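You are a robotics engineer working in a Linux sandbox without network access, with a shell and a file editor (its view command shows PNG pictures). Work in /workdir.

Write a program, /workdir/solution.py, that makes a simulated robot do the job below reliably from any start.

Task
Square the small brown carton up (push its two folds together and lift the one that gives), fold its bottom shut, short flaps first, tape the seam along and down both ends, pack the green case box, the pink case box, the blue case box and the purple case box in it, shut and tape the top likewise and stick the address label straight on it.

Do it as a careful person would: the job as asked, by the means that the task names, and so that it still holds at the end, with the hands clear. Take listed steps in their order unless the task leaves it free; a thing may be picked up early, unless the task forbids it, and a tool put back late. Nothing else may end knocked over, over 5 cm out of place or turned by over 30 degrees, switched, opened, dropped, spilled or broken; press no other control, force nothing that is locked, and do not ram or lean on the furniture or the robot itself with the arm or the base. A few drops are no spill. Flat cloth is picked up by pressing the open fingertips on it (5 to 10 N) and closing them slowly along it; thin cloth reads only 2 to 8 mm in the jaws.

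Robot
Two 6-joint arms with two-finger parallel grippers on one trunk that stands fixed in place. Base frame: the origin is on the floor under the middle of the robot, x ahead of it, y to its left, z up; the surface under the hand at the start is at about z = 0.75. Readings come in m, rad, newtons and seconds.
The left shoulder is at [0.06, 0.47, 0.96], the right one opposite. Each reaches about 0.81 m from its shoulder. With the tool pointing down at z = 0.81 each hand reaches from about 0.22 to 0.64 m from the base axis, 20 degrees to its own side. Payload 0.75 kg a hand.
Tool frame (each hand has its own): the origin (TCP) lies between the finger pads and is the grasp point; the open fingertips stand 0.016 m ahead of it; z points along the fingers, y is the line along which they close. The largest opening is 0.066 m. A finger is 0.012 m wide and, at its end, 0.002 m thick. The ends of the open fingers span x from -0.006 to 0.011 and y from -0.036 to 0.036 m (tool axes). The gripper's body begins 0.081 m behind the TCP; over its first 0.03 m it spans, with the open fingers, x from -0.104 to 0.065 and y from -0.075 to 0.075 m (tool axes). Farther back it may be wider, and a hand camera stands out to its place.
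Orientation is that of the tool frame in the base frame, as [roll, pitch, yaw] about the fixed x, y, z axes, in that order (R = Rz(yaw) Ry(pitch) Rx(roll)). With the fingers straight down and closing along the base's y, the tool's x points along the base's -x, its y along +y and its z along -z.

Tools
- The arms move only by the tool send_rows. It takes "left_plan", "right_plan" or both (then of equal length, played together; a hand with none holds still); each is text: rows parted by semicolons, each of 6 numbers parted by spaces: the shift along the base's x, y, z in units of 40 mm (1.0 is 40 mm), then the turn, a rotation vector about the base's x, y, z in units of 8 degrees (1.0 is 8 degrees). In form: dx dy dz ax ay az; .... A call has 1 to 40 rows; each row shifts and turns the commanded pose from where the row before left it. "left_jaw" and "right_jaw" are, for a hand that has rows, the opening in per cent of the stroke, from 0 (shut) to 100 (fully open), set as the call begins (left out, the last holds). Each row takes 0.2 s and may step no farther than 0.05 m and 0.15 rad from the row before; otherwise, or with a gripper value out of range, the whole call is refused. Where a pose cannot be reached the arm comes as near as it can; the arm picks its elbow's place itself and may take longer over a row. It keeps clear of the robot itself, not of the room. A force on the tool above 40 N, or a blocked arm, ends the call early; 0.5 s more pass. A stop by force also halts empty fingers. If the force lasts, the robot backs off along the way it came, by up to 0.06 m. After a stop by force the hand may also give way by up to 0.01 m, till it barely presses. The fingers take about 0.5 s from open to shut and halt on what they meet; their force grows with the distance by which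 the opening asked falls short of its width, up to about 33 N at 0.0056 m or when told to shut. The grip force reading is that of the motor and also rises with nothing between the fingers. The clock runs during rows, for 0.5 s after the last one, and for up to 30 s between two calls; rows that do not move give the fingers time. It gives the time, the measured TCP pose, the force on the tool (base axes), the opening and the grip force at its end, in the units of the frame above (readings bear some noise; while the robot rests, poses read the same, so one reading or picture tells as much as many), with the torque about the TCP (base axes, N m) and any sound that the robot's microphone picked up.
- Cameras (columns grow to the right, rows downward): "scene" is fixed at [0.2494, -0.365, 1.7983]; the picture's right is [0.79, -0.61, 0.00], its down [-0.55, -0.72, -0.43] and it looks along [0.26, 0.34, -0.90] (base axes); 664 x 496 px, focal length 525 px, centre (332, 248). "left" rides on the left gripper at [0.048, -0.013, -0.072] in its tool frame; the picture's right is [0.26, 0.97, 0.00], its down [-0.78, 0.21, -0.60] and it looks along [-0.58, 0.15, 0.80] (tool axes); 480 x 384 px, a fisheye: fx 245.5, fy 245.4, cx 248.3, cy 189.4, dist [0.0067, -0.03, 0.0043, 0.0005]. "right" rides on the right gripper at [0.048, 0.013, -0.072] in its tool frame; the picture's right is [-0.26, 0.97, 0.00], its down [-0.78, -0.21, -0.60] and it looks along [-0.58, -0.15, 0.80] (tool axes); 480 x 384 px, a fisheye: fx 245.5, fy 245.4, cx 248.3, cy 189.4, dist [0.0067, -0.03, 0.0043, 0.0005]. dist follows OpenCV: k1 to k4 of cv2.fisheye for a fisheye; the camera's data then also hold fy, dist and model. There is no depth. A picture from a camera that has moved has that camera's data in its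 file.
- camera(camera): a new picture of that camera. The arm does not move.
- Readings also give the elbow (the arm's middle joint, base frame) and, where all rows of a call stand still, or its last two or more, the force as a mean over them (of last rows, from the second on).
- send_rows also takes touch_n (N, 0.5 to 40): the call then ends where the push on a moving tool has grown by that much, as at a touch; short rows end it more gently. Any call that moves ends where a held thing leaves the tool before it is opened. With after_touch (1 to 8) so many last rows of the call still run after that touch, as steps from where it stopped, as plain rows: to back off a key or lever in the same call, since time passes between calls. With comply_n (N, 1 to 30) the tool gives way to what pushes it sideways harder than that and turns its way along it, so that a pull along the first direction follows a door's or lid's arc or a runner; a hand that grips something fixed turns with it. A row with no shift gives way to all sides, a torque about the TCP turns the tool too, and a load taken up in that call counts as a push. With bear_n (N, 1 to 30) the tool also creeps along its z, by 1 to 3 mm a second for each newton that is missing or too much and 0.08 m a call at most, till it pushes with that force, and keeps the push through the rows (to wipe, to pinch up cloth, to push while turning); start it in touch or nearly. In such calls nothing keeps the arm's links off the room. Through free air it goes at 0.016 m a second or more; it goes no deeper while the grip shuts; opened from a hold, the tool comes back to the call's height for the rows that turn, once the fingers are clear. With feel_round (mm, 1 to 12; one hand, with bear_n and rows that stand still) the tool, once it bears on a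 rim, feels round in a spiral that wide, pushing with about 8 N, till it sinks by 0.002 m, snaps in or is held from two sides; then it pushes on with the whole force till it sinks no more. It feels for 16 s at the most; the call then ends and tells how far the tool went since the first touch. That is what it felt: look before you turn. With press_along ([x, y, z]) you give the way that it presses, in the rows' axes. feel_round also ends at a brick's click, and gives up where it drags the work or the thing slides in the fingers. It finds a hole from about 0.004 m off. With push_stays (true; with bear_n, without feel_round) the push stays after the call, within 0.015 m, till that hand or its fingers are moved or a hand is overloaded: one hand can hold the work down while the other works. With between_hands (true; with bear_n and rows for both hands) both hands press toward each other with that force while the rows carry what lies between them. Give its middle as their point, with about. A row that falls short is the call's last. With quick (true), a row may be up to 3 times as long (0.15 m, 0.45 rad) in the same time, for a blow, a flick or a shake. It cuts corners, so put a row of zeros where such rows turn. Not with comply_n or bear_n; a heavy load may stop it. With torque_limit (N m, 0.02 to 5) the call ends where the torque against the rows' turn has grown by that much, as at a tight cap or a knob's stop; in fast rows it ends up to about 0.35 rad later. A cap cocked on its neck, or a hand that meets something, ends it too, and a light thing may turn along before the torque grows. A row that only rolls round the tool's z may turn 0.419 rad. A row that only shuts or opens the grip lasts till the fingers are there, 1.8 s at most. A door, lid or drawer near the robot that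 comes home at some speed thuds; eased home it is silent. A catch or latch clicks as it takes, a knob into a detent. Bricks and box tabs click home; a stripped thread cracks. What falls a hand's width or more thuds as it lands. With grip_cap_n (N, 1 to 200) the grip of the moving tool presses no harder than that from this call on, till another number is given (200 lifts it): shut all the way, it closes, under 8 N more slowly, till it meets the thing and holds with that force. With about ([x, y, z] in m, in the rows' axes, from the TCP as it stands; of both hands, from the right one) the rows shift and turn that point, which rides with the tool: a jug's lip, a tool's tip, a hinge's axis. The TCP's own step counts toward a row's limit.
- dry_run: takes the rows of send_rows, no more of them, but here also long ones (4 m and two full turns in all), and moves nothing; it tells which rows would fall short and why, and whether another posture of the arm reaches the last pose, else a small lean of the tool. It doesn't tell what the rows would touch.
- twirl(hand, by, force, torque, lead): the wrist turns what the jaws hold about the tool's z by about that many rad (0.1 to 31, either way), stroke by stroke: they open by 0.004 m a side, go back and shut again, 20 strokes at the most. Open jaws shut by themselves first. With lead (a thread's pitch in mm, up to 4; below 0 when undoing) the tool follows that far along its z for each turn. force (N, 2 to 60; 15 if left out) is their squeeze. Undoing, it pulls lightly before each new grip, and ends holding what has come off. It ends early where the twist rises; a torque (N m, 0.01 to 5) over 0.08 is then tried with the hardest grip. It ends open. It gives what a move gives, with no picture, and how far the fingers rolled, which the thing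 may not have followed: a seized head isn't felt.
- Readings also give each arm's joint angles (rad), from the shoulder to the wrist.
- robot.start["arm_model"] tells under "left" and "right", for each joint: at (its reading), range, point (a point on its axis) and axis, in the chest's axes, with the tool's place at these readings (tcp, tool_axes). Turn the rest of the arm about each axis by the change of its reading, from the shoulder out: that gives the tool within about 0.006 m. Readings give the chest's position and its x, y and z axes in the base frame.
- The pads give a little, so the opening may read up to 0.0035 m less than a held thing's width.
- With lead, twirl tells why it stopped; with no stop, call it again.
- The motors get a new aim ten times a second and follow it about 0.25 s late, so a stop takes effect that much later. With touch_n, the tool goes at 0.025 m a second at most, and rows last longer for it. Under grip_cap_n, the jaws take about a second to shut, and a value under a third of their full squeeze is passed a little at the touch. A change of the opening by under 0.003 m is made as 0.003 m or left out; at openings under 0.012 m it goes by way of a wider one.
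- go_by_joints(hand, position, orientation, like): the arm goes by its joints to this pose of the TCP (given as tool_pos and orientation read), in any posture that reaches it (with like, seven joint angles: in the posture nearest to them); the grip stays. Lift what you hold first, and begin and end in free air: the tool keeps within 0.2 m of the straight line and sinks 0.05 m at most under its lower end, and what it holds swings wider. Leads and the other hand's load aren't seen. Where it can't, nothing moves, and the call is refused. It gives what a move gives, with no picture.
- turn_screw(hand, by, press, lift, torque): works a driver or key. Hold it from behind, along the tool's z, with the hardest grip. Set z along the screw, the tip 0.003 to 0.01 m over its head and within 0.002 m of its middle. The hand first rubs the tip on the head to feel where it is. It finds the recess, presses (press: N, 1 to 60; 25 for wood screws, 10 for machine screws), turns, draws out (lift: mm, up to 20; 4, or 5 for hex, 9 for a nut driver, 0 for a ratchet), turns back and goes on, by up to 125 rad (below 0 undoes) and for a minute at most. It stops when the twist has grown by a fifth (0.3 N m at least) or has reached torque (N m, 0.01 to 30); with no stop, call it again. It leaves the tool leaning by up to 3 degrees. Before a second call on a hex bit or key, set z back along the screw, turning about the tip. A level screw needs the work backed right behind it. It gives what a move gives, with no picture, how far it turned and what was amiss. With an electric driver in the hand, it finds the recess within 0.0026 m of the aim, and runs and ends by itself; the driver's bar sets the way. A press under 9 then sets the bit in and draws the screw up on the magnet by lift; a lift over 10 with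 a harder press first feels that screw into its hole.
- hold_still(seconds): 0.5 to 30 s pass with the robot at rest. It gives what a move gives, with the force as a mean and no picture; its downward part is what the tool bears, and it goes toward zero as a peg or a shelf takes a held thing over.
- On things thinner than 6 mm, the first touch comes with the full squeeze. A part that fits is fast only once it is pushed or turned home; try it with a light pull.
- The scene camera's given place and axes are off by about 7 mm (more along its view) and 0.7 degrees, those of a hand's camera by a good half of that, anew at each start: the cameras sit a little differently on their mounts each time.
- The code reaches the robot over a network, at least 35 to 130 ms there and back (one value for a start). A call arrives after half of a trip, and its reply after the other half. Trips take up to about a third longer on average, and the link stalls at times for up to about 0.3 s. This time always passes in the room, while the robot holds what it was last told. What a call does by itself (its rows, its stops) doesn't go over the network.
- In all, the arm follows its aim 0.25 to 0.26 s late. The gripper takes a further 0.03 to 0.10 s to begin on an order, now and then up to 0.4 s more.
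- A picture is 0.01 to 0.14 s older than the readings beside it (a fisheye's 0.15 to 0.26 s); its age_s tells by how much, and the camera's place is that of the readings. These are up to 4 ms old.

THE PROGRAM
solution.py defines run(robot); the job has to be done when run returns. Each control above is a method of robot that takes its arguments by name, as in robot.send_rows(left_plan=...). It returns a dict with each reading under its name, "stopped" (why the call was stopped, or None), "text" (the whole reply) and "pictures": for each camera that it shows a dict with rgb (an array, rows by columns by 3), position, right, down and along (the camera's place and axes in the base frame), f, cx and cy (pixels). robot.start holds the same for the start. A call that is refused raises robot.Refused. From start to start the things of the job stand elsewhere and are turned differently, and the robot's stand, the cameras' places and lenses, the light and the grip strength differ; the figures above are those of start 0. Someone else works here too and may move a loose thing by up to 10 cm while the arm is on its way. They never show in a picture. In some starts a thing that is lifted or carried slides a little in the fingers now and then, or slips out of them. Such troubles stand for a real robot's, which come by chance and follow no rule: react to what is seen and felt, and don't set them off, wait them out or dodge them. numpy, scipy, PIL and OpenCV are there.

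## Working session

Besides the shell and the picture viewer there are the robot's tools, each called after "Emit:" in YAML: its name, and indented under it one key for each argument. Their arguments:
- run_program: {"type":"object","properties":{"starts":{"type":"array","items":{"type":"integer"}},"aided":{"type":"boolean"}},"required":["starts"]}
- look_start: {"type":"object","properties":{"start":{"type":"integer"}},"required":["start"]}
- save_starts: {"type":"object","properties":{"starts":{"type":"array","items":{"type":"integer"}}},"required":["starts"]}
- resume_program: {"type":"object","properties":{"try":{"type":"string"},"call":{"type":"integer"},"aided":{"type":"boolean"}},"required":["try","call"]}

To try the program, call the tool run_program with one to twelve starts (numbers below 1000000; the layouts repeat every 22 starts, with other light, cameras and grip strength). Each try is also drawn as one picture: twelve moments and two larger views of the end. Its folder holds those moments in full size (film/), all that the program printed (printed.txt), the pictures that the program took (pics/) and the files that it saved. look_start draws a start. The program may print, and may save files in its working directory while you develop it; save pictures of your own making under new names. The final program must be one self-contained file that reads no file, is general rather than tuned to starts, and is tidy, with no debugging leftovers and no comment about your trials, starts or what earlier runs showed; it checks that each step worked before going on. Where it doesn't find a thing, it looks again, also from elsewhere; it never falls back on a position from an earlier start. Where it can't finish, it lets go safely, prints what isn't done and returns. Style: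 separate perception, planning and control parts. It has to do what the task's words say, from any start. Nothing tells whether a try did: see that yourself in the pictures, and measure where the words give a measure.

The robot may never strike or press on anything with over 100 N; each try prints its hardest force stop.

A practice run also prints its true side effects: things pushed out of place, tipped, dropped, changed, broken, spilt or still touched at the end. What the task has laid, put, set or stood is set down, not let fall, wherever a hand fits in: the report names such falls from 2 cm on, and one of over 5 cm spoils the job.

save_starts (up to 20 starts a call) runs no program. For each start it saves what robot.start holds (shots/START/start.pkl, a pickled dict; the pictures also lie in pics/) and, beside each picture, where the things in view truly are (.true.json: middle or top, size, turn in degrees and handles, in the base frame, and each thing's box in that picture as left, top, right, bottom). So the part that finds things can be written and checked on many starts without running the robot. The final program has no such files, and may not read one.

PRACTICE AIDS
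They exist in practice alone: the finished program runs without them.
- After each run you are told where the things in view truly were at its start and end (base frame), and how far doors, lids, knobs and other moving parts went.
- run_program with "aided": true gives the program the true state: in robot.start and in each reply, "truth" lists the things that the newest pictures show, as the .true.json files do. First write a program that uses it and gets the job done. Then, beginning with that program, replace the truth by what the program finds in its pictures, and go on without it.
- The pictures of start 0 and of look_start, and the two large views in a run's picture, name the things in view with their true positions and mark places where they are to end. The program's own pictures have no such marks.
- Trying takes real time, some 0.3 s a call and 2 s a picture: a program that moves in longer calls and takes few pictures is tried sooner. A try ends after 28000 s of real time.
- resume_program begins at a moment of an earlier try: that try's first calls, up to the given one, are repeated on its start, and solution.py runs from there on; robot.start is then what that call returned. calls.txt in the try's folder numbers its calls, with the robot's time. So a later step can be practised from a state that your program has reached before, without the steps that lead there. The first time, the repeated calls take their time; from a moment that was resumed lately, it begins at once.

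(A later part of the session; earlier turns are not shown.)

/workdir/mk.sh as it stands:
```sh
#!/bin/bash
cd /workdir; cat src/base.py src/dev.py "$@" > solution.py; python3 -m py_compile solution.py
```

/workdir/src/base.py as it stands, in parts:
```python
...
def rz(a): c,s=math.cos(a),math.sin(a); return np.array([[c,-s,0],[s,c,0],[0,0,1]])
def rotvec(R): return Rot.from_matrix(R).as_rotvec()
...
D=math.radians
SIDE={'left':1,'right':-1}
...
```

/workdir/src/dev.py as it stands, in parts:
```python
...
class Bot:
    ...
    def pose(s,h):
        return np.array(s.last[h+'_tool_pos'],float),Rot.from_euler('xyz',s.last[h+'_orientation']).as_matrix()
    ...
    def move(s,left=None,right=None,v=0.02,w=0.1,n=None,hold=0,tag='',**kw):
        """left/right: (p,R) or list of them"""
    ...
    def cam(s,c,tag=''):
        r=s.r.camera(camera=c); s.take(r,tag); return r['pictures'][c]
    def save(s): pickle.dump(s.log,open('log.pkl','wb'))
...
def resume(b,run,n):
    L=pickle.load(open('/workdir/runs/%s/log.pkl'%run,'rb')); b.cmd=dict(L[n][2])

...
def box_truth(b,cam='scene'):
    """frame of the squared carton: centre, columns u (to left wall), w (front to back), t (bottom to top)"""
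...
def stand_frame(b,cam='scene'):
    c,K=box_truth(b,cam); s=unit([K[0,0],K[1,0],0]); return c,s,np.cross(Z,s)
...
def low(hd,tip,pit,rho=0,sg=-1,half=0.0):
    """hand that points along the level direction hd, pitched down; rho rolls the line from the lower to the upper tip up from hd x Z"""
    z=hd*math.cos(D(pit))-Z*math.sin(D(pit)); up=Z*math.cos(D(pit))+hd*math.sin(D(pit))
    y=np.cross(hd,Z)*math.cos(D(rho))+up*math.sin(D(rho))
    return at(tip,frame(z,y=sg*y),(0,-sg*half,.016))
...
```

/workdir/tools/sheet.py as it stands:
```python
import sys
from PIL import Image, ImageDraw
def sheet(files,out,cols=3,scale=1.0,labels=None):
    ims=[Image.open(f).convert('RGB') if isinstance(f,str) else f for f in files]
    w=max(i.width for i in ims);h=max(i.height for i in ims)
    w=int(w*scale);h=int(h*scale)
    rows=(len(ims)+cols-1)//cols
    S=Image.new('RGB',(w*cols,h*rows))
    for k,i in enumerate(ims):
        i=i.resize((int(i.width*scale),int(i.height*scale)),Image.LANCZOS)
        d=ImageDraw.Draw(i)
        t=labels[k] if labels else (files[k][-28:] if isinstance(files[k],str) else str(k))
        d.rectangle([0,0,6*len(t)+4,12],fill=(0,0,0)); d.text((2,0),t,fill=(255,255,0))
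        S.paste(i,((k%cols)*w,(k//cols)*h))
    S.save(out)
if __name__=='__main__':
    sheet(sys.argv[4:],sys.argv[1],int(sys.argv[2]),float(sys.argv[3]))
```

```bash
cd /workdir && cat src/dev.py && cat exp/e17.py && cat tools/geo.py && cat tools/mock.py
```

```text
import json,pickle
from PIL import Image
np.set_printoptions(precision=4,suppress=True,linewidth=160)
class Bot:
    def __init__(s,robot):
        s.r=robot; s.last=robot.start; s.cmd={h:s.pose(h) for h in SIDE}; s.log=[]; s.n=0; s.truth={}
        s.take(robot.start,'start')
    def take(s,r,tag=''):
        if 'left_tool_pos' in r: s.last=r
        t=r.get('truth')
        if t:
            for x in (t['things'] if isinstance(t,dict) else t): s.truth[x['name']]=x
        s.log.append((tag,{k:v for k,v in r.items()},{h:s.cmd[h] for h in SIDE}))
    def pose(s,h):
        return np.array(s.last[h+'_tool_pos'],float),Rot.from_euler('xyz',s.last[h+'_orientation']).as_matrix()
    def q(s,h): return np.delete(np.array(s.last[h+'_joint angles']),2)
    def move(s,left=None,right=None,v=0.02,w=0.1,n=None,hold=0,tag='',**kw):
        """left/right: (p,R) or list of them"""
        g={h:([t] if isinstance(t,tuple) else t) for h,t in (('left',left),('right',right)) if t is not None}
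        K=max(len(t) for t in g.values()) ; rows={h:[] for h in g}; cur={h:s.cmd[h] for h in g}
        for k in range(K):
            st={}
            for h in g:
                p,R=g[h][min(k,len(g[h])-1)]; p=cur[h][0] if p is None else np.array(p,float); R=cur[h][1] if R is None else R
                st[h]=(p-cur[h][0],rotvec(R@cur[h][1].T)); cur[h]=(p,R)
            m=n or max(1,max(math.ceil(max(np.linalg.norm(a)/v,np.linalg.norm(b)/w)-1e-6) for a,b in st.values()))
            for h in g: rows[h]+=[np.r_[st[h][0]/m/0.04,st[h][1]/m/D(8)]]*m
        for h in g: rows[h]+=[np.zeros(6)]*hold
        N=len(rows[h])
        for i in range(0,N,40):
            a={h+'_plan':'; '.join(' '.join('%.5f'%x for x in r) for r in rows[h][i:i+40]) for h in g}
            r=s.r.send_rows(**a,**kw)
            if r['stopped']: break
        for h in g: s.cmd[h]=cur[h]
        s.take(r,tag)
        if r['stopped']:
            print('  STOP',r['stopped'])
            for h in g: s.cmd[h]=s.pose(h)
        s.show(tag,list(g))
        return r
    def show(s,tag,hs=SIDE):
        if tag.startswith('_'): return
        o='%-6s #%d t%.0f'%(tag,len(s.log)-1,s.last['time_s'])
        I=lambda v:' '.join('%d'%round(x) for x in v)
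        for h in hs:
            p,R=s.pose(h)
            o+=' | %s %s e(%s) r(%s) F(%s) g%.1f'%(h[0].upper(),I(p*1e3),I((p-s.cmd[h][0])*1e3),I(np.degrees(rotvec(R@s.cmd[h][1].T))),I(s.last[h+'_contact_force']),s.last[h+'_finger_gap']*1e3)
        print(o,s.last.get('sound',''))
    def cam(s,c,tag=''):
        r=s.r.camera(camera=c); s.take(r,tag); return r['pictures'][c]
    def save(s): pickle.dump(s.log,open('log.pkl','wb'))
DOWN=frame([0,0,-1],y=[0,1,0])
def at(tip,R,off=(0,0,0.016)): return (np.array(tip,float)-R@np.array(off),R)
def settle(b,tag='settle',**t):
    a={}
    for h,(p,R) in t.items():
        m,Rm=b.pose(h); a[h]=(b.cmd[h][0]+(p-m),R@Rm.T@b.cmd[h][1])
    return b.move(tag=tag,**a)
def tr(b,tag='',cam='scene',only=None):
    r=b.r.camera(camera=cam); b.take(r,tag); out=[]
    for t in r.get('truth',[]):
        n=t['name'].replace('small brown carton','C')
        if n=='C': out.append('C %s y%d t%d'%(t['centre'],t['yaw'],t['tilt']))
        elif n=='C inside': out.append('in %s y%d'%(t['top'],t['yaw']))
        elif 'now' in t: out.append('%s %d'%(''.join(w[:2] for w in n.split()[1:3]),t['now']))
        elif 'gun' in n: out.append('gun %s y%d t%d'%(t['centre'],t['yaw'],t['tilt']))
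    print('  T',tag,'; '.join(o for o in sorted(out) if not o.endswith(' 0') and not o.startswith('bawa') and (only is None or o.startswith(only))))

def shift(b,tag='',left=None,right=None,**kw):
    a={h:(b.cmd[h][0]+np.array(d,float)/1e3,None) for h,d in (('left',left),('right',right)) if d is not None}
    return b.move(tag=tag,**a,**kw)
def resume(b,run,n):
    L=pickle.load(open('/workdir/runs/%s/log.pkl'%run,'rb')); b.cmd=dict(L[n][2])

BETA=D(45)
GF=frame([math.sin(BETA),0,-math.cos(BETA)],y=[0,1,0])
def gunpose(roller,s,al):
    s=unit(s); Z=np.array([0,0,1.]); gx=-(math.cos(D(al))*s+math.sin(D(al))*Z); gz=np.cross(Z,s)
    G=np.column_stack([gx,np.cross(gz,gx),gz])
    return (np.array(roller)+G@[-0.18,0.0335,0],G@GF)
def grabgun(b,c,yaw):
    G=rz(D(yaw)); o=np.array(c)+G@[0.1415,-0.0505,0]
    R=G@frame([math.sin(D(42)),0,-math.cos(D(42))],y=[0,1,0]); p=o+G@[-0.18,0.0335,0.0]
    t=(p-R[:,2]*0.04+[0,0,0.03],R); b.move(right=t,v=0.04,w=0.14,right_jaw=70,tag='_'); settle(b,'_',right=t)
    t=(p,R); b.move(right=t,v=0.015,tag='_'); settle(b,'_',right=t)
    b.move(right=(None,None),n=4,right_jaw=0,tag='grip')
    shift(b,'_',None,[0,0,200],n=10)
def carton(b,cam='scene',tag=''):
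    tr(b,tag,cam); t=b.truth['small brown carton inside']; R=rz(D(t['yaw']+90))
    return np.array(t['top'])+R@[0.045,0,0]-[0,0,0.088],R
def between(a,b,n):
    w=rotvec(b[1]@a[1].T)
    return [(a[0]+(b[0]-a[0])*k/n,Rot.from_rotvec(w*k/n).as_matrix()@a[1]) for k in range(1,n+1)]
def follow(h,q,path):
    out=[]
    for p,R in path:
        S=ik(h,p,R)
        if not S: return None
        n=min(S,key=lambda s:np.abs(s-q).sum())
        if np.abs(n-q).max()>0.45: return None
        q=n; out.append(q)
    return out
def reach(b,tag='_',tol=0.002,v=0.03,w=0.13,jaws={},**t):
    b.move(tag='_',v=v,w=w,**t,**{h+'_jaw':j for h,j in jaws.items()})
    for i in range(3):
        if all(np.linalg.norm(b.pose(h)[0]-t[h][0])<tol for h in t): break
        settle(b,'_',**t)
    b.show(tag,list(t))
def wall(b,cam='scene'):
    r=b.r.camera(camera=cam); b.take(r); T={t['name'][19:]:t for t in r.get('truth',[]) if 'carton' in t['name']}
    th=[T[k]['now'] for k in ('left wall','right wall') if k in T]+[180-T[k]['now'] for k in ('back wall',) if k in T]
    c=T.get('',{}); i=T.get('inside',{})
    print('   th',th[:1],'C',c.get('centre'),c.get('yaw'),c.get('tilt'),'in',i.get('top'),i.get('yaw'),' '.join('%s%d'%(k[0]+k.split()[1][0],t['now']) for k,t in T.items() if 'flap' in k and abs(t['now'])>2))
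    return th[0] if th else None
KJ=np.array([170,200,350,70,300,20.])
def jac(h,q):
    p,R,P,A=fk(h,q,True)
    return np.array([np.r_[np.cross(a,p-o),a] for o,a in zip(P,A)]).T
def pushing(b,h,pose,F):
    q=min(ik(h,*pose),key=lambda s:np.abs(s-b.q(h)).sum())
    return fk(h,q+jac(h,q)[:3].T@np.array(F,float)/KJ)
def tipof(b,h):
    p,R=b.pose(h); return p+R[:,2]*0.016
X,Y,Z=np.eye(3)
def sol(h,pose):
    S=[s for s in ik(h,*pose) if s[4]>0]
    return S[0] if S else None
def margin(h,path):
    Q=[sol(h,p) for p in path]
    if any(q is None for q in Q): return -1
    Q=np.array(Q)
    if len(Q)>1 and np.abs(np.diff(Q,axis=0)).max()>1.2: return -0.5
    return min((Q-QMIN).min(),(QMAX-Q).min(),Q[:,4].min())
def travel(b,tag='_',jaws={},**t):
    Q={}
    for h,ps in t.items():
        Q[h]=[min(ik(h,*b.cmd[h]) or [b.q(h)],key=lambda s:np.abs(s-b.q(h)).sum())]+[sol(h,p) for p in ([ps] if isinstance(ps,tuple) else ps)]
    K=max(len(q) for q in Q.values()); P={h:[] for h in t}
    for k in range(1,K):
        e={h:(Q[h][min(k-1,len(Q[h])-1)],Q[h][min(k,len(Q[h])-1)]) for h in t}
        n=max(2,max(math.ceil(max(np.abs(c-a).max()/0.12,np.linalg.norm(fk(h,c)[0]-fk(h,a)[0])/0.03)) for h,(a,c) in e.items()))
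        for h,(a,c) in e.items(): P[h]+=[fk(h,a+(c-a)*i/n) for i in range(1,n+1)]
    b.move(tag=tag,v=0.045,w=0.145,**P,**{h+'_jaw':j for h,j in jaws.items()})
def box_truth(b,cam='scene'):
    """frame of the squared carton: centre, columns u (to left wall), w (front to back), t (bottom to top)"""
    r=b.r.camera(camera=cam); b.take(r); T={t['name'][19:]:t for t in r.get('truth',[]) if 'carton' in t['name']}
    A=[];B=[]
    for n,t in T.items():
        if n.endswith('wall') or n=='':
            A.append({'':(0,-.087,0),'back wall':(0,.087,0),'left wall':(.122,0,0),'right wall':(-.122,0,0)}[n]); B.append(t['centre'])
        if n.endswith('flap'):
            s,e=n.split()[:2]; e=1 if e=='top' else -1
            A.append({'front':(0,-.087,.0505*e),'back':(0,.087,.0505*e),'left':(.122,0,.047*e),'right':(-.122,0,.047*e)}[s]); B.append(t['pivot'])
    A=np.array(A);B=np.array(B); R=Rot.align_vectors(B-B.mean(0),A-A.mean(0))[0].as_matrix(); c=B.mean(0)-R@A.mean(0)
    th=[T[k]['now'] for k in ('left wall','right wall') if k in T]+[180-T[k]['now'] for k in ('back wall',) if k in T]
    print('   K',np.round(c*1e3).astype(int),'psi %.0f'%math.degrees(math.atan2(-R[0,0],R[1,0])),'t',np.round(R[:,2],2),'th',th[:1],' '.join('%s%d'%(k[0]+k.split()[1][0],t['now']) for k,t in sorted(T.items()) if 'flap' in k))
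    return c,R
def kframe(psi,roll):
    """roll 0: lying on the front wall; 90: bottom up; -90: top up"""
    return rz(D(psi))@ry(D(roll))@np.column_stack([Y,Z,X])
def clasp(h,c,K,gap,sgn,tilt=0,off=(0,0)):
    u=K[:,0]*SIDE[h]; z=-u*math.cos(D(tilt))+K[:,2]*math.sin(D(tilt))
    return at(c+u*(0.1235+gap)+K[:,1]*off[0]+K[:,2]*off[1],frame(z,y=K[:,1]*sgn))
# hand outline in tool axes (for clearance checks)
HULL=np.array([(x,y,z) for x in (-.025,.025) for y in (-.075,.075) for z in (-.07,-.10)]+[(.065,y,z) for y in (-.025,.025) for z in (-.07,-.095)]+[(-.11,y,z) for y in (-.03,.03) for z in (-.10,-.145)]+[(x,y,-.2) for x in (-.03,.03) for y in (-.03,.03)])
def lowest(pose): return (pose[0]+HULL@pose[1].T)[:,2].min()
def chains(h,path):
    """joint paths that follow the poses, each with its margin"""
    out=[]
    for q in ik(h,*path[0]):
        Q=[q]
        for p in path[1:]:
            S=ik(h,*p)
            if not S: Q=None; break
            n=min(S,key=lambda s:np.abs(s-Q[-1]).sum())
            if np.abs(n-Q[-1]).max()>1.0: Q=None; break
            Q.append(n)
        if Q is not None:
            Q=np.array(Q); out.append((min((Q-QMIN).min(),(QMAX-Q).min(),np.abs(Q[:,4]).min()),Q))
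    return sorted(out,key=lambda t:-t[0])
def best(h,path):
    c=chains(h,path); return c[0] if c else (-1,None)
def clasp2(h,c,K,gap,gam,tilt,off=(0,0)):
    u=K[:,0]*SIDE[h]; y=K[:,1]*math.cos(D(gam))+K[:,2]*math.sin(D(gam)); R=frame(-u,y=y)@ry(D(tilt))
    return at(c+u*(0.1235+gap)+K[:,1]*off[0]+K[:,2]*off[1],R,(0.004*np.sign(tilt)*0,0,0.016))
def goq(b,h,q,tag='_'):
    p,R=fk(h,q)
    r=b.r.go_by_joints(hand=h,position=list(map(float,p)),orientation=list(map(float,Rot.from_matrix(R).as_euler('xyz'))),like=list(map(float,np.insert(q,2,0))))
    b.cmd[h]=(p,R); b.take(r,tag)
    if r['stopped']: print('  STOP',r['stopped']); b.cmd[h]=b.pose(h)
    b.show(tag,[h])
def travelq(b,tag='_',jaws={},**t):
    Q={h:[min(ik(h,*b.cmd[h]) or [b.q(h)],key=lambda s:np.abs(s-b.q(h)).sum())]+(list(q) if isinstance(q,list) else [q]) for h,q in t.items()}
    K=max(len(q) for q in Q.values()); P={h:[] for h in t}
    for k in range(1,K):
        e={h:(Q[h][min(k-1,len(Q[h])-1)],Q[h][min(k,len(Q[h])-1)]) for h in t}
        n=max(2,max(math.ceil(max(np.abs(c-a).max()/0.12,np.linalg.norm(fk(h,c)[0]-fk(h,a)[0])/0.03)) for h,(a,c) in e.items()))
        for h,(a,c) in e.items(): P[h]+=[fk(h,a+(c-a)*i/n) for i in range(1,n+1)]
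    b.move(tag=tag,v=0.045,w=0.145,**P,**{h+'_jaw':j for h,j in jaws.items()})
def stand_frame(b,cam='scene'):
    c,K=box_truth(b,cam); s=unit([K[0,0],K[1,0],0]); return c,s,np.cross(Z,s)
def choose(h,make,opts):
    r=[(best(h,make(o)),o) for o in opts]; (m,Q),o=max(r,key=lambda t:t[0][0]); return m,Q,o
def low(hd,tip,pit,rho=0,sg=-1,half=0.0):
    """hand that points along the level direction hd, pitched down; rho rolls the line from the lower to the upper tip up from hd x Z"""
    z=hd*math.cos(D(pit))-Z*math.sin(D(pit)); up=Z*math.cos(D(pit))+hd*math.sin(D(pit))
    y=np.cross(hd,Z)*math.cos(D(rho))+up*math.sin(D(rho))
    return at(tip,frame(z,y=sg*y),(0,-sg*half,.016))
def near(h,pose,q): return min(ik(h,*pose),key=lambda s:np.abs(s-q).sum())
def run(robot):
    b=Bot(robot)
    shift(b,'_',None,[-60,-120,30],n=6)
    c,s,n=stand_frame(b)
    def flap(e,phi,r,out=0.0,dz=0):
        a=D(phi); half,hz=(0.12,0.047) if abs(e@s)>0.5 else (0.085,0.0505)
        return c+Z*(hz+dz)+e*half+r*(-e*math.sin(a)+Z*math.cos(a))+(e*math.cos(a)+Z*math.sin(a))*(0.007+out)
    def short(h,phi,out=0.0,dz=0):
        e=s*SIDE[h]; return low(-e,flap(e,phi,0.062,out,dz),np.interp(phi,[0,90],[42,48]))
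    def fork(h,phi,rho,g,nn,out=0.0,dz=0):
        e=s*SIDE[h]; return low(rz(D(-6*(h=='left')))@-e,flap(e,phi,0.043,out,dz)-n*nn*SIDE[h],31,180-rho,1,g/2+0.001)
    def both(f,*a,**k): return {h:f(h,*a,**k) for h in SIDE}
    def seq(f,args,**k): return {h:[f(h,*(a if isinstance(a,tuple) else (a,)),**k) for a in args] for h in SIDE}
    pre=both(short,0,0.03); Q={h:[q for q in ik(h,*pre[h]) if q[4]>0][0] for h in SIDE}
    travelq(b,jaws={'left':70,'right':70},**{h:near(h,(pre[h][0]+s*SIDE[h]*0.02+Z*0.02,pre[h][1]),Q[h]) for h in SIDE}); reach(b,'pre',**pre)
    for tag,ph in (('60',(0,15,30,45,60,70)),('back',(50,30)),('115',(50,70,90,105,120,130))):
        b.move(tag=tag,v=0.010,**seq(short,ph)); box_truth(b)
    b.move(tag='_',v=0.015,**seq(short,[110,90,70,50,(40,0.03),(10,0.06)]))
    c,s,n=stand_frame(b)
    b.move(tag='_',left_jaw=90,right_jaw=90,**both(fork,10,15,.06,.054,0.07)); reach(b,'fork',**both(fork,45,15,.06,.054,0.02)); b.cam('left'); b.cam('right')
    b.move(tag='down',v=0.01,**{h:[fork(h,f,15,.06,.054) for f in (55,70,90)]+[fork(h,90,15,.06,.054,dz=-0.02)] for h in SIDE}); box_truth(b)
    b.move(tag='r60',w=0.08,**seq(fork,[(90,r,.06,.054) for r in (30,45,60)],dz=-0.018)); box_truth(b)
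    b.move(tag='shut',n=4,left_jaw=66,right_jaw=66,**both(fork,90,60,.044,.053,dz=-0.018)); box_truth(b)
    b.move(tag='r90',w=0.06,**seq(fork,[(90,75,.044,.048),(90,92,.044,.038)],dz=-0.018)); box_truth(b); b.cam('left'); b.cam('right')
    b.move(tag='_',n=4,left_jaw=85,right_jaw=85,**both(fork,90,72,.056,.042,dz=0.008))
    shift(b,'_',s*45+Z*22,-s*45+Z*22,n=6); shift(b,'out',s*50+Z*50,-s*50+Z*50,n=3)
    c,s,n=stand_frame(b)
    def long(h,phi,out=0,dz=0):
        if h=='right': return low(-n,flap(n,phi,0.062,out,dz)+s*0.01,55)
        return low(rz(D(-6))@-s,flap(-n,phi-8*(phi<90),0.054,out,dz)+s*0.085,42,180,1,0.034)
    pre=both(long,20,0.025); Q={h:[q for q in ik(h,*pre[h]) if q[4]>0][0] for h in SIDE}
    shift(b,'_',Z*30,n*80+Z*30,n=4); travelq(b,jaws={'left':100,'right':60},**{h:near(h,(pre[h][0]+Z*0.05,pre[h][1]),Q[h]) for h in SIDE}); reach(b,'pre',**pre)
    b.move(tag='60',v=0.01,**seq(long,(30,45,60))); box_truth(b)
    b.move(tag='90',v=0.01,**seq(long,(75,90,(90,0,-0.025)))); box_truth(b); b.cam('left')
    shift(b,'out',None,n*40+Z*80,n=5); box_truth(b); b.cam('right')
    b.save()
exec(open('/workdir/src/base.py').read()); exec(open('/workdir/src/dev.py').read())
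def finger_pts(g,sd):
    P=[]
    for d in np.linspace(0,0.086,30):
        yi=g/2+0.087*d; yo=g/2+0.002+0.384*min(d,0.062); xw=0.006+0.287*min(d,0.07)
        for y in np.linspace(yi,yo,3):
            for x in np.linspace(-xw,xw,5): P.append((x,sd*y,0.016-d))
    return np.array(P)
def blk(x,y,z,k=7): return np.array([(a,b,c) for a in np.linspace(*x,k) for b in np.linspace(*y,k) for c in np.linspace(*z,k)])
def parts(g):
    return {'f+':finger_pts(g,1),'f-':finger_pts(g,-1),'rail':blk((-.025,.025),(-.075,.075),(-.07,-.10),9),'eye':blk((.025,.065),(-.028,.028),(-.07,-.10)),'d405':blk((-.11,-.04),(-.03,.03),(-.10,-.145)),'wrist':blk((-.03,.03),(-.03,.03),(-.1,-.22))}
def sweep(pose,g,c,s,n,which):
    """angle ranges (deg, about the flap's hinge) that the hand's parts take up in the flap's swept room; c = body centre"""
    e,lat,half,hw,hz={'L':(s,n,.12,.082,.047),'R':(-s,n,.12,.082,.047),'N':(n,s,.085,.119,.0505),'F':(-n,s,.085,.119,.0505)}[which]
    o={}
    for k,P in parts(g).items():
        W=pose[0]+P@pose[1].T-(c+e*half+Z*hz); a=-W@e; z=W[:,2]; r=np.hypot(a,z); m=(np.abs(W@lat)<hw)&(r<.086)
        if m.any():
            ph=np.degrees(np.arctan2(a,z))[m]; o[k]=(round(ph.min()),round((ph+np.degrees(np.arcsin(np.minimum(1,.0035/r[m])))).max()),round(r[m][ph.argmax()]*1e3),round(r[m].min()*1e3))
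    return o
"""kinematic stand-in: python3 tools/mock.py RUN LOGINDEX  (runs solution.py; truth and pictures are frozen from that log entry on)"""
import sys,pickle,glob,os,numpy as np
from scipy.spatial.transform import Rotation as Rot
G={}; exec(open('/workdir/src/base.py').read(),G)
L=pickle.load(open(glob.glob('/workdir/runs/%s*/log.pkl'%sys.argv[1])[0],'rb')); n=int(sys.argv[2]); n%=len(L)
class Refused(Exception): pass
class R:
    Refused=Refused
    def __init__(s):
        s.base=dict(next(e[1] for e in L[n::-1] if 'left_tool_pos' in e[1]))
        s.p={h:(np.array(s.base[h+'_tool_pos']),Rot.from_euler('xyz',s.base[h+'_orientation']).as_matrix()) for h in G['SIDE']}
        s.q={h:np.delete(np.array(s.base[h+'_joint angles']),2) for h in s.p}; s.t=0; s.start=s.read(); s.start['pictures']=L[0][1].get('pictures',{})
    def read(s):
        d=dict(s.base,stopped=None,text='',time_s=s.t)
        for h,(p,M) in s.p.items():
            d[h+'_tool_pos']=list(p); d[h+'_orientation']=list(Rot.from_matrix(M).as_euler('xyz')); d[h+'_joint angles']=list(np.insert(s.q[h],2,0)); d[h+'_contact_force']=[0,0,0]
        return d
    def send_rows(s,**k):
        for h in s.p:
            if h+'_plan' not in k: continue
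            rows=[np.array(r.split(),float) for r in k[h+'_plan'].split(';')]; assert len(rows)<=40; bad=0
            for r in rows:
                d=r[:3]*.04; w=np.radians(r[3:]*8); assert np.linalg.norm(d)<=.05 and np.linalg.norm(w)<=.15,(d,w)
                s.p[h]=(s.p[h][0]+d,Rot.from_rotvec(w).as_matrix()@s.p[h][1]); S=G['ik'](h,*s.p[h])
                if S:
                    q=min(S,key=lambda q:np.abs(q-s.q[h]).sum())
                    if np.abs(q-s.q[h]).max()>0.6: print('   !! jump',h,np.degrees(s.q[h]).astype(int),np.degrees(q).astype(int))
                    s.q[h]=q
                else: bad+=1
            if bad: print('   !! out of reach',h,bad,'of',len(rows),np.degrees(s.q[h]).astype(int))
        s.t+=.2*len(rows)+.5; return s.read()
    def go_by_joints(s,hand,position,orientation,like=None):
        s.p[hand]=(np.array(position),Rot.from_euler('xyz',orientation).as_matrix()); S=G['ik'](hand,*s.p[hand]); q0=s.q[hand] if like is None else np.delete(like,2)
        s.q[hand]=min(S,key=lambda q:np.abs(q-q0).sum()); return s.read()
    def hold_still(s,seconds): return s.read()
    def camera(s,camera):
        d=s.read(); order=L[n:]+L[n::-1]
        e=next((e[1] for e in order if camera in e[1].get('pictures',{}) and e[1].get('truth')),None) or next((e[1] for e in order if camera in e[1].get('pictures',{})),{'pictures':{camera:None}})
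        d['pictures']=e['pictures']; d['truth']=e.get('truth',[]); return d
os.makedirs('/tmp/mock',exist_ok=True); os.chdir('/tmp/mock')
import runpy; runpy.run_path('/workdir/solution.py')['run'](R())
```

View /workdir/start0/pics/000_scene.png

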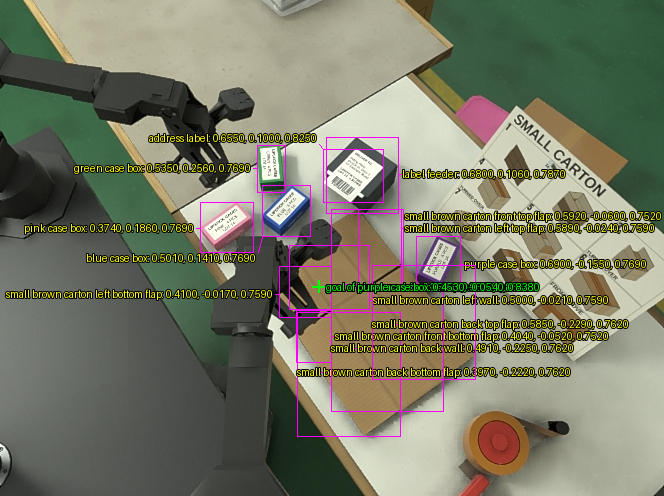

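```bash
cd /workdir && ls runs view tools exp && ls runs/029_start1 runs/029_start1/film && cat runs/029_start1/printed.txt && cat tools/T.py tools/pics.py src/cam.py && nproc && free -g
```

```text
exp:
cal.py
e1.py
e10.py
e11.py
e12.py
e13.py
e14.py
e15.py
e16.py
e17.py
e2.py
e3.py
e4.py
e5.py
e6.py
e7.py
e8.py
e9.py

runs:
003_start1
004_start1
005_start1
006_start1
007_start1
008_start1
009_start1
010_start1
011_start1
012_start1
013_start1
013_start7
014_start1
015_start1
016_start1
017_start1
018_start1
019_start1
020_start1
021_start1
022_start1
023_start1
024_start1
025_start1
026_start1
027_start1
028_start1
029_start1

tools:
T.py
geo.py
jfit.py
jfit2.py
jfit3.py
mock.py
pics.py
sheet.py
tab.py

view:
a.png
b.png
runs/029_start1:
calls.txt
film
film.png
log.pkl
pics
printed.txt
solution.py

runs/029_start1/film:
00_83s.png
01_95s.png
02_95s.png
03_100s.png
04_104s.png
05_112s.png
06_115s.png
07_119s.png
08_124s.png
09_134s.png
10_136s.png
11_138s.png
   K [ 453 -125  886] psi 30 t [ 0.  0. -1.] th [86.4] bb1 fb0 ft1 lb0 rb0 rt0
pre    #5 t92 | L 370 20 1005 e(-2 4 -5) r(1 1 0) F(-6 9 -2) g46.4 | R 537 -272 1007 e(5 -2 -14) r(0 2 -1) F(15 2 0) g46.4 
60     #6 t95 | L 416 -55 974 e(0 5 1) r(0 0 0) F(-7 13 3) g46.4 | R 500 -199 970 e(9 -9 -3) r(0 1 -2) F(17 -2 6) g46.8 
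   K [ 453 -126  886] psi 31 t [-0. -0. -1.] th [86.9] bb0 fb0 lb58 lt0 rb59 rt0
back   #8 t97 | L 400 -35 981 e(0 -2 -21) r(1 2 0) F(8 -12 0) g46.4 | R 506 -216 1004 e(0 1 2) r(0 0 -1) F(-16 -4 -3) g46.4 
   K [ 451 -123  886] psi 31 t [-0. -0. -1.] th [87.0] bb0 fb0 lb36 lt0 rb27 rt0
115    #10 t100 | L 418 -59 920 e(3 -2 9) r(-1 -1 -1) F(5 -8 10) g46.1 | R 492 -188 922 e(0 6 12) r(1 0 0) F(3 2 7) g46.4 
   K [ 456 -128  886] psi 31 t [-0. -0. -1.] th [87.7] bb-1 fb-1 lb121 lt0 rb115 rt0
   K [ 456 -128  886] psi 31 t [-0. -0. -1.] th [87.7] bb-1 fb-1 lb62 lt0 rb60 rt0
fork   #18 t109 | L 469 13 995 e(1 0 -7) r(0 1 -1) F(6 -4 1) g59.4 | R 446 -271 998 e(3 2 -7) r(0 2 -1) F(7 2 -3) g59.8 
down   #21 t112 | L 484 -11 942 e(-2 1 6) r(-1 1 -1) F(-4 4 6) g59.0 | R 433 -244 948 e(3 1 12) r(0 -1 -1) F(3 0 7) g59.4 
   K [ 457 -128  886] psi 31 t [ 0. -0. -1.] th [87.8] bb-1 bt1 fb-1 lb105 rb97 rt0
r60    #23 t115 | L 476 -27 959 e(0 0 6) r(-1 3 1) F(-3 2 9) g58.3 | R 437 -229 962 e(0 0 8) r(0 -1 0) F(-12 -3 1) g59.8 
   K [ 463 -122  886] psi 31 t [-0. -0. -1.] th [87.7] bb6 fb8 lb95 lt0 rb95 rt0
shut   #25 t117 | L 476 -24 955 e(6 2 7) r(-1 1 0) F(8 -4 9) g42.8 | R 441 -229 959 e(-2 1 11) r(0 -1 0) F(-12 -4 4) g44.6 
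   K [ 463 -121  886] psi 34 t [-0. -0. -1.] th [87.7] bb6 bt2 fb10 lb94 lt0 rb90
r90    #27 t119 | L 479 -21 953 e(32 20 3) r(-3 5 7) F(20 -2 1) g43.2 | R 456 -210 956 e(-10 4 6) r(2 -4 6) F(-27 -7 1) g42.5 
   K [ 470 -110  887] psi 31 t [-0.02 -0.02 -1.  ] th [88.8] bb31 fb36 lb98 lt0 rb96 rt0
out    #33 t124 | L 411 39 1038 e(0 -5 -14) r(2 2 -1) F(8 -7 -2) g56.2 | R 504 -298 1055 e(2 2 3) r(-1 0 -1) F(-17 0 -4) g56.5 
   K [ 456 -152  886] psi 42 t [ 0.  0. -1.] th [89.9] bb12 fb13 lb79 lt0 rb79 rt0
pre    #40 t132 | L 499 12 1004 e(-2 3 -9) r(0 1 0) F(-6 6 -1) g65.9 | R 371 -214 1018 e(-1 -1 2) r(-1 0 -1) F(-8 -4 -5) g39.2 
60     #41 t134 | L 487 -2 999 e(33 26 13) r(-1 0 4) F(9 16 14) g63.4 | R 416 -185 1001 e(0 -11 14) r(-2 -1 0) F(-23 -25 12) g38.2 
   K [ 510 -133  886] psi 62 t [-0. -0. -1.] th [89.9] bb14 bt6 fb14 ft-3 lb79 rb79
  STOP stopped in row 7 (left hand): the force on the tool passed its limit at 46 N (the readings are from after the stop); the commanded pose is now the measured one
90     #43 t136 | L 500 9 996 e(0 0 0) r(0 0 0) F(-4 3 1) g63.7 | R 430 -184 973 e(0 0 0) r(0 0 0) F(-4 -6 -4) g38.9 
   K [ 529 -124  887] psi 64 t [-0.01 -0.02 -1.  ] th [89.9] bb14 fb14 ft0 lb80 lt0 rb80
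out    #46 t138 | R 402 -206 1051 e(1 5 -2) r(0 0 0) F(-1 0 -6) g39.2 
   K [ 529 -127  891] psi 65 t [-0.03 -0.05 -1.  ] th [89.9] bb14 bt4 fb14 lb80 lt0 rb80
import sys,json,pickle,glob,os
sys.path.insert(0,'/workdir/tools')
for f in ['base','cam']: exec(open(f'/workdir/src/{f}.py').read())
from PIL import Image
from sheet import sheet
np.set_printoptions(precision=4,suppress=True,linewidth=170)
def loadpic(path):
    d=json.load(open(path[:-4]+'.json')); d['rgb']=np.asarray(Image.open(path).convert('RGB')); return d
def truth(s):
    T={}
    for k in (s%22,s%22+22,s):
      for c in ['scene','left','right']:
        f=f'/workdir/shots/{k}/pics/000_{c}.true.json'
        if os.path.exists(f):
          for t in json.load(open(f))['things']: T[t['name']]=t
    return T
def draw(v,segs,img=None,scale=2,col=(255,0,0)):
    if img is None: img=cv2.resize(v.rgb,None,fx=scale,fy=scale,interpolation=cv2.INTER_CUBIC)
    for a,b in segs:
        P=np.linspace(a,b,12)
        if (((P-v.t)@v.R)[:,2]<0.005).any(): continue
        uv=(v.project(P)+0.5)*scale-0.5
        cv2.polylines(img,[np.round(uv*8).astype(np.int32)],False,col,1,cv2.LINE_AA,3)
    return img
def boxsegs(c,size,yaw,top=True):
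    R=rz(D(yaw)); h=np.array(size)/2
    P=[np.array(c)+R@(h*[a,b,1]) for a,b in [(1,1),(1,-1),(-1,-1),(-1,1)]]
    return [(P[i],P[(i+1)%4]) for i in range(4)]
def rectify(v,origin,ex,ey,xr,yr,res=0.0005,grid=0.01):
    xs=np.arange(xr[0],xr[1],res); ys=np.arange(yr[1],yr[0],-res)
    X,Y=np.meshgrid(xs,ys); P=np.array(origin)+X[...,None]*np.array(ex)+Y[...,None]*np.array(ey)
    uv=v.project(P).astype(np.float32); im=cv2.remap(v.rgb,uv[...,0],uv[...,1],cv2.INTER_CUBIC)
    if grid:
        o=im.copy()
        for x in np.arange(math.ceil(xr[0]/grid)*grid,xr[1],grid):
            i=int(round((x-xr[0])/res)); big=round(x/grid)%5==0; cv2.line(o,(i,0),(i,len(ys)),(0,0,255) if big else (0,255,255),1)
            if big: cv2.putText(im,'%d'%round(x*1e3),(i+2,24),0,0.4,(0,0,255));cv2.putText(o,'%d'%round(x*1e3),(i+2,24),0,0.4,(0,0,255))
        for y in np.arange(math.ceil(yr[0]/grid)*grid,yr[1],grid):
            j=int(round((yr[1]-y)/res)); big=round(y/grid)%5==0; cv2.line(o,(0,j),(len(xs),j),(0,0,255) if big else (0,255,255),1)
            if big: cv2.putText(im,'%d'%round(y*1e3),(2,j-2),0,0.4,(0,0,255));cv2.putText(o,'%d'%round(y*1e3),(2,j-2),0,0.4,(0,0,255))
        im=cv2.addWeighted(im,0.75,o,0.25,0)
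    return im
import sys,glob
sys.path.insert(0,'/workdir/tools')
from sheet import sheet
# pics.py run cols scale filter [slice]
fs=sorted(glob.glob('/workdir/runs/%s*/pics/*%s.png'%(sys.argv[1],sys.argv[4] if len(sys.argv)>4 else '')))
fs=[f for f in fs if '/000_' not in f]
if len(sys.argv)>5: fs=eval('fs[%s]'%sys.argv[5]) if ':' in sys.argv[5] else [fs[int(i)] for i in sys.argv[5].split(',')]
from PIL import Image
ims=[Image.open(f).convert('RGB') for f in fs]
if any(i.width>500 for i in ims): ims=[i if i.width>500 else i.resize((620,496),Image.BICUBIC) for i in ims]
sheet(ims,'/workdir/view/a.png',int(sys.argv[2]),float(sys.argv[3]),[f.split('/')[-1][:-4] for f in fs])
class View:
    """A picture with its lens and its pose (R: camera axes as columns, t: place)."""
    def __init__(self,pic):
        self.rgb=np.asarray(pic['rgb']); self.t=np.array(pic['position'],float)
        u,_,vt=np.linalg.svd(np.column_stack([pic['right'],pic['down'],pic['along']])); self.R=u@vt
        self.f=np.array([pic['f'],pic.get('fy',pic['f'])]); self.c=np.array([pic['cx'],pic['cy']])-0.5
        self.k=np.array(pic['dist'],float) if pic.get('model')=='fisheye' else None
    def pixel(self,Pc):
        Pc=np.asarray(Pc,float)
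        if self.k is None: return Pc[...,:2]/np.maximum(Pc[...,2:],1e-6)*self.f+self.c
        r=np.maximum(np.hypot(Pc[...,0],Pc[...,1]),1e-9); th=np.minimum(np.arctan2(r,Pc[...,2]),1.7); t2=th*th; k=self.k
        d=th*(1+t2*(k[0]+t2*(k[1]+t2*(k[2]+t2*k[3]))))
        return Pc[...,:2]*(d/r)[...,None]*self.f+self.c
    def project(self,P): return self.pixel((np.asarray(P,float)-self.t)@self.R)
    def ray(self,uv):
        m=(np.asarray(uv,float)-self.c)/self.f
        if self.k is None: d=np.concatenate([m,np.ones_like(m[...,:1])],-1)
        else:
            r=np.maximum(np.hypot(m[...,0],m[...,1]),1e-9); th=r.copy(); k=self.k
            for _ in range(12):
                t2=th*th; th=np.minimum(r/(1+t2*(k[0]+t2*(k[1]+t2*(k[2]+t2*k[3])))),1.7)
            d=np.concatenate([m*(np.sin(th)/r)[...,None],np.cos(th)[...,None]],-1)
        d=d@self.R.T
        return d/np.linalg.norm(d,axis=-1,keepdims=True)
    def on_level(self,uv,z):
        d=self.ray(uv); return self.t+d*((z-self.t[2])/d[...,2])[...,None]
2
               total        used        free      shared  buff/cache   available
Mem:               3           0           3           0           0           3
Swap:              0           0           0
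```

```bash
cd /workdir && tail -45 runs/029_start1/calls.txt | cut -c1-150; python3 -c "
import pickle
L=pickle.load(open('runs/029_start1/log.pkl','rb'))
for i,e in enumerate(L): print(i,e[0],e[1].get('time_s'),end=' | ')
"
```

```text
73 90.8 s send_rows
74 91.5 s send_rows
75 94.9 s send_rows
76 94.9 s camera
77 96.7 s send_rows
78 96.8 s camera
79 100.3 s send_rows
80 100.4 s camera
81 104.2 s send_rows
82 104.3 s camera
83 106.0 s send_rows
84 107.1 s send_rows
85 107.9 s send_rows
86 108.6 s send_rows
87 109.4 s send_rows
88 109.5 s camera
89 109.5 s camera
90 112.1 s send_rows
91 112.2 s camera
92 115.1 s send_rows
93 115.2 s camera
94 116.6 s send_rows
95 116.6 s camera
96 119.2 s send_rows
97 119.3 s camera
98 119.3 s camera
99 119.4 s camera
100 120.8 s send_rows
101 122.5 s send_rows
102 123.7 s send_rows
103 123.8 s camera
104 125.1 s send_rows
105 128.9 s send_rows
106 129.9 s send_rows
107 130.7 s send_rows
108 131.5 s send_rows
109 132.2 s send_rows
110 134.4 s send_rows
111 134.5 s camera
112 136.3 s send_rows
113 136.3 s camera
114 136.4 s camera
115 138.0 s send_rows
116 138.1 s camera
117 138.2 s camera
0 start 84.6 | 1 _ 86.4 | 2  None | 3 _ 90.0 | 4 _ 90.8 | 5 _ 91.5 | 6 60 94.9 | 7  None | 8 back 96.7 | 9  None | 10 115 100.3 | 11  None | 12 _ 104.2 | 13  None | 14 _ 106.0 | 15 _ 107.1 | 16 _ 107.9 | 17 _ 108.6 | 18 _ 109.4 | 19  None | 20  None | 21 down 112.1 | 22  None | 23 r60 115.1 | 24  None | 25 shut 116.6 | 26  None | 27 r90 119.2 | 28  None | 29  None | 30  None | 31 _ 120.8 | 32 _ 122.5 | 33 out 123.7 | 34  None | 35 _ 125.1 | 36 _ 128.9 | 37 _ 129.9 | 38 _ 130.7 | 39 _ 131.5 | 40 _ 132.2 | 41 60 134.4 | 42  None | 43 90 136.3 | 44  None | 45  None | 46 out 138.0 | 47  None | 48  None | 
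```

```bash
cd /workdir && cat >> src/dev.py <<'EOF'
def servo(b,tag='_',gain=0.8,cap=0.045,off=None,again=0,**paths):
    """follows waypoints; what the arm falls short is added to the next command"""
    kw={k:paths.pop(k) for k in list(paths) if k not in SIDE}
    paths={h:([p] if isinstance(p,tuple) else p) for h,p in paths.items()}
    off=off if off is not None else {}
    K=max(len(p) for p in paths.values())
    for k in range(K+again):
        T={h:p[min(k,len(p)-1)] for h,p in paths.items()}; a={}
        for h,(p,R) in T.items():
            o,w=off.get(h,(np.zeros(3),np.zeros(3))); a[h]=(p+o,Rot.from_rotvec(w).as_matrix()@R)
        r=b.move(tag='_',**a,**kw)
        if r['stopped']: return off
        for h,(p,R) in T.items():
            o,w=off.get(h,(np.zeros(3),np.zeros(3))); m,Rm=b.pose(h); o=o+gain*(p-m); w=w+gain*rotvec(R@Rm.T)
            off[h]=(o*min(1,cap/np.linalg.norm(o)),w*min(1,0.2/np.linalg.norm(w)))
    if not tag.startswith('_'):
        I=lambda v:' '.join('%d'%round(x) for x in v)
        print('%-6s #%d t%.0f'%(tag,len(b.log)-1,b.last['time_s']),*('| %s err(%s) off(%s) F(%s) g%.0f'%(h[0].upper(),I((b.pose(h)[0]-T[h][0])*1e3),I(off[h][0]*1e3),I(b.last[h+'_contact_force']),b.last[h+'_finger_gap']*1e3) for h in T))
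    return off
EOF
cat > exp/e18.py <<'EOF'
def run(robot):
    b=Bot(robot); resume(b,'029_start1',12)
    c,s,n=stand_frame(b)
    def fork(h,a,r,z,p,rho,g,outer=False):
        e=s*SIDE[h]; m=-n*SIDE[h]; tip=c+e*a/1e3+m*(0.085-r/1e3)+Z*(0.0505+z/1e3)
        return low(rz(D(-6*(h=='left')))@-e,tip,p,180-rho,1,(g/2e3+0.001)*(-1 if outer else 1))
    def seq(*A): return {h:[fork(h,*a) for a in A] for h in SIDE}
    G=52; P=42
    b.move(tag='_',left_jaw=G/.66,right_jaw=G/.66,**seq((150,28,70,P,15,G)))
    o=servo(b,'fork',again=1,**seq((105,28,45,P,15,G)))
    servo(b,'down',off=o,v=0.01,**seq((92,28,25,P,15,G),(88,28,10,P,15,G),(88,28,-2,P,15,G),(88,28,-5,P,15,G))); box_truth(b)
    servo(b,'r60',off=o,w=0.08,**seq(*[(88,r,-6,P,q,G) for q,r in ((30,32),(45,38),(55,42),(65,45))])); box_truth(b)
    servo(b,'r90',off=o,w=0.06,**seq(*[(88,r,-7,P,q,G) for q,r in ((75,48),(83,50),(90,52),(90,54))])); box_truth(b); b.cam('left'); b.cam('right')
    servo(b,'out',off=o,v=0.01,**seq((62,54,31,48,90,G,1),(76,54,30,53,90,G,1),(88,54,29,55,90,G,1),(92,54,28,55,90,G,1))); box_truth(b)
    servo(b,'flat',off=o,v=0.01,**seq((92,58,18,55,90,G,1),(92,62,8,55,90,G,1),(92,64,3,55,90,G,1),(92,64,3,55,90,G,1))); box_truth(b); b.cam('left'); b.cam('right')
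    b.move(tag='up',v=0.01,**seq((92,56,30,55,90,G,1),(100,50,70,55,90,G,1),(150,50,90,55,90,G,1))); box_truth(b)
    b.save()
EOF
./mk.sh exp/e18.py && python3 tools/mock.py 029 12
```

```text
   K [ 456 -128  886] psi 31 t [-0. -0. -1.] th [87.7] bb-1 fb-1 lb62 lt0 rb60 rt0
fork   #4 t3 | L err(0 0 -3) off(0 2 12) F(0 0 0) g46 | R err(0 0 0) off(-1 -2 0) F(0 0 0) g46
down   #8 t7 | L err(0 0 0) off(0 2 13) F(0 0 0) g46 | R err(0 0 0) off(-1 -2 0) F(0 0 0) g46
   K [ 456 -128  886] psi 31 t [-0. -0. -1.] th [87.7] bb-1 fb-1 lb62 lt0 rb60 rt0
r60    #13 t12 | L err(0 0 0) off(0 2 13) F(0 0 0) g46 | R err(0 0 0) off(-1 -2 0) F(0 0 0) g46
   K [ 456 -128  886] psi 31 t [-0. -0. -1.] th [87.7] bb-1 fb-1 lb62 lt0 rb60 rt0
r90    #18 t16 | L err(0 0 0) off(0 2 13) F(0 0 0) g46 | R err(0 0 0) off(-1 -2 0) F(0 0 0) g46
   K [ 456 -128  886] psi 31 t [-0. -0. -1.] th [87.7] bb-1 fb-1 lb62 lt0 rb60 rt0
out    #25 t19 | L err(0 0 0) off(0 2 13) F(0 0 0) g46 | R err(0 0 0) off(-1 -2 0) F(0 0 0) g46
   K [ 456 -128  886] psi 31 t [-0. -0. -1.] th [87.7] bb-1 fb-1 lb62 lt0 rb60 rt0
flat   #30 t22 | L err(0 0 0) off(0 2 13) F(0 0 0) g46 | R err(0 0 0) off(-1 -2 0) F(0 0 0) g46
   K [ 456 -128  886] psi 31 t [-0. -0. -1.] th [87.7] bb-1 fb-1 lb62 lt0 rb60 rt0
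up     #34 t26 | L 395 45 1011 e(0 -2 -13) r(2 -1 1) F(0 0 0) g46.4 | R 522 -298 1024 e(1 2 0) r(0 0 -1) F(0 0 0) g46.4 
   K [ 456 -128  886] psi 31 t [-0. -0. -1.] th [87.7] bb-1 fb-1 lb62 lt0 rb60 rt0
```

Emit:
resume_program:
  try: "029_start1"
  call: 82
  aided: true

```text
start 1: the program ran to its end; ended at 134 s after 35 calls; force stops 0; side effects: none; picture: runs/030_start1/film.png
truly, at the start (base frame, m): green case box middle [0.346, 0.102, 0.769], turned -41.0 degrees; small brown carton inside top [0.435, -0.085, 0.838], turned -90.0 degrees; pink case box middle [0.376, 0.24, 0.769], turned 170.0 degrees; blue case box middle [0.487, 0.139, 0.769], turned 90.0 degrees; purple case box middle [0.692, -0.273, 0.769], turned -83.0 degrees; address label middle [0.625, 0.16, 0.825], turned -90.0 degrees; small brown carton back bottom flap middle [0.386, -0.255, 0.762], turned to 0.0 degrees (shut 90.0, open 0.0); small brown carton front bottom flap middle [0.386, -0.085, 0.752], turned to 0.0 degrees (shut 90.0, open 0.0); small brown carton back wall middle [0.48, -0.255, 0.762], turned to 178.0 degrees (shut 90.0, open 0.0); small brown carton left bottom flap middle [0.39, -0.05, 0.759], turned to 0.0 degrees (shut 90.0, open 0.0); small brown carton left wall middle [0.48, -0.05, 0.759], turned to 2.0 degrees (shut 90.0, open 0.0); small brown carton back top flap middle [0.574, -0.255, 0.762], turned to 0.0 degrees (shut 90.0, open 0.0); small brown carton front top flap middle [0.574, -0.085, 0.752], turned to 0.0 degrees (shut 90.0, open 0.0); small brown carton left top flap middle [0.57, -0.05, 0.759], turned to 0.0 degrees (shut 90.0, open 0.0); red tape gun middle [0.499, -0.503, 0.779], turned 5.0 degrees; label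 feeder middle [0.651, 0.16, 0.787], turned -90.0 degrees
truly, at the end (base frame, m): small brown carton middle [0.456, -0.208, 0.886], turned -75.0 degrees; green case box middle [0.346, 0.102, 0.769], turned -41.0 degrees; small brown carton inside top [0.54, -0.185, 0.931], turned -75.0 degrees; pink case box middle [0.376, 0.24, 0.769], turned 170.0 degrees; blue case box middle [0.487, 0.139, 0.769], turned 90.0 degrees; purple case box middle [0.695, -0.273, 0.769], turned -86.0 degrees; address label middle [0.625, 0.16, 0.825], turned -90.0 degrees; small brown carton right bottom flap middle [0.562, -0.262, 0.936], turned to 86.5 degrees (shut 90.0, open 0.0); small brown carton front bottom flap middle [0.468, -0.205, 0.979], turned to 16.3 degrees (shut 90.0, open 0.0); small brown carton right wall middle [0.573, -0.304, 0.886], turned to 89.2 degrees (shut 90.0, open 0.0); small brown carton back bottom flap middle [0.602, -0.17, 0.974], turned to 31.3 degrees (shut 90.0, open 0.0); small brown carton left wall middle [0.508, -0.069, 0.886], turned to 89.2 degrees (shut 90.0, open 0.0); small brown carton left bottom flap middle [0.518, -0.11, 0.938], turned to 84.2 degrees (shut 90.0, open 0.0); small brown carton back wall middle [0.624, -0.164, 0.886], turned to 90.8 degrees (shut 90.0, open 0.0); small brown carton right top flap middle [0.572, -0.304, 0.797], turned to -0.0 degrees (shut 90.0, open 0.0); small brown carton front top flap middle [0.456, -0.209, 0.793], turned to -0.7 degrees (shut 90.0, open 0.0)
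truly, parts that move: small brown carton back bottom flap turns from 90 (shut) to 0 (open) degrees: 0 at the start, -1.5 to 65.9 on the way, 31.3 at the end; small brown carton front bottom flap turns from 90 (shut) to 0 (open) degrees: 0 at the start, -1 to 37 on the way, 16.3 at the end; small brown carton back wall turns from 90 (shut) to 0 (open) degrees: 178 at the start, 87.8 to 178 on the way, 90.8 at the end; small brown carton left bottom flap turns from 90 (shut) to 0 (open) degrees: 0 at the start, 0 to 121 on the way, 84.2 at the end; small brown carton left wall turns from 90 (shut) to 0 (open) degrees: 2 at the start, 2 to 92.2 on the way, 89.2 at the end; small brown carton back top flap turns from 90 (shut) to 0 (open) degrees: 0 at the start, 0 to 0.7 on the way, 0.7 at the end; small brown carton front top flap turns from 90 (shut) to 0 (open) degrees: 0 at the start, -7.1 to 1.2 on the way, -0.7 at the end; small brown carton left top flap turns from 90 (shut) to 0 (open) degrees: 0 at the start, 0 to 0 on the way, 0 at the end
   K [ 456 -128  886] psi 31 t [-0. -0. -1.] th [87.7] bb-1 fb-1 lb62 lt0 rb60 rt0
fork   #4 t108 | L err(1 0 -1) off(2 -3 5) F(-9 9 -2) g52 | R err(1 1 -2) off(-4 1 7) F(11 3 0) g52
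down   #8 t112 | L err(0 -2 4) off(0 1 -7) F(3 -4 7) g52 | R err(-1 3 3) off(-1 -2 -13) F(2 0 7) g52
   K [ 456 -128  886] psi 31 t [-0. -0. -1.] th [87.7] bb-1 fb-1 lb82 lt0 rb93 rt0
r60    #13 t118 | L err(13 11 -5) off(-20 -20 6) F(0 15 0) g52 | R err(2 -7 -4) off(-2 10 -4) F(-18 -14 0) g52
   K [ 470 -124  886] psi 36 t [ 0.  0. -1.] th [87.7] bb15 fb17 lb98 lt0 rb103 rt0
r90    #18 t122 | L err(-6 -3 -3) off(-3 -2 16) F(10 -12 2) g51 | R err(-2 5 3) off(7 -10 -9) F(-13 0 2) g53
   K [ 486 -103  892] psi 28 t [-0.06 -0.03 -1.  ] th [92.2] bb32 fb33 lb99 lt0 rb104 rt0
out    #25 t126 | L err(-1 0 1) off(-1 0 21) F(10 -10 0) g52 | R err(2 -2 -1) off(1 -6 3) F(-1 2 2) g51
   K [ 539 -143  888] psi 16 t [-0.01  0.01 -1.  ] th [90.4] bb32 fb27 ft0 lb86 lt0 rb87 rt0
flat   #30 t130 | L err(-2 1 2) off(2 -4 3) F(-4 7 1) g52 | R err(3 0 11) off(-4 -1 -34) F(-13 -5 22) g51
   K [ 552 -139  886] psi 16 t [-0. -0. -1.] th [89.9] bb32 fb27 ft-7 lb85 lt0 rb119 rt0
up     #34 t134 | L 396 46 1008 e(2 -2 -17) r(2 2 -1) F(8 -10 3) g51.5 | R 523 -299 1028 e(2 2 4) r(-1 0 0) F(-18 -3 -5) g51.5 
   K [ 540 -186  886] psi 15 t [ 0. -0. -1.] th [89.2] bb31 fb16 ft0 lb84 rb86 rt0
```

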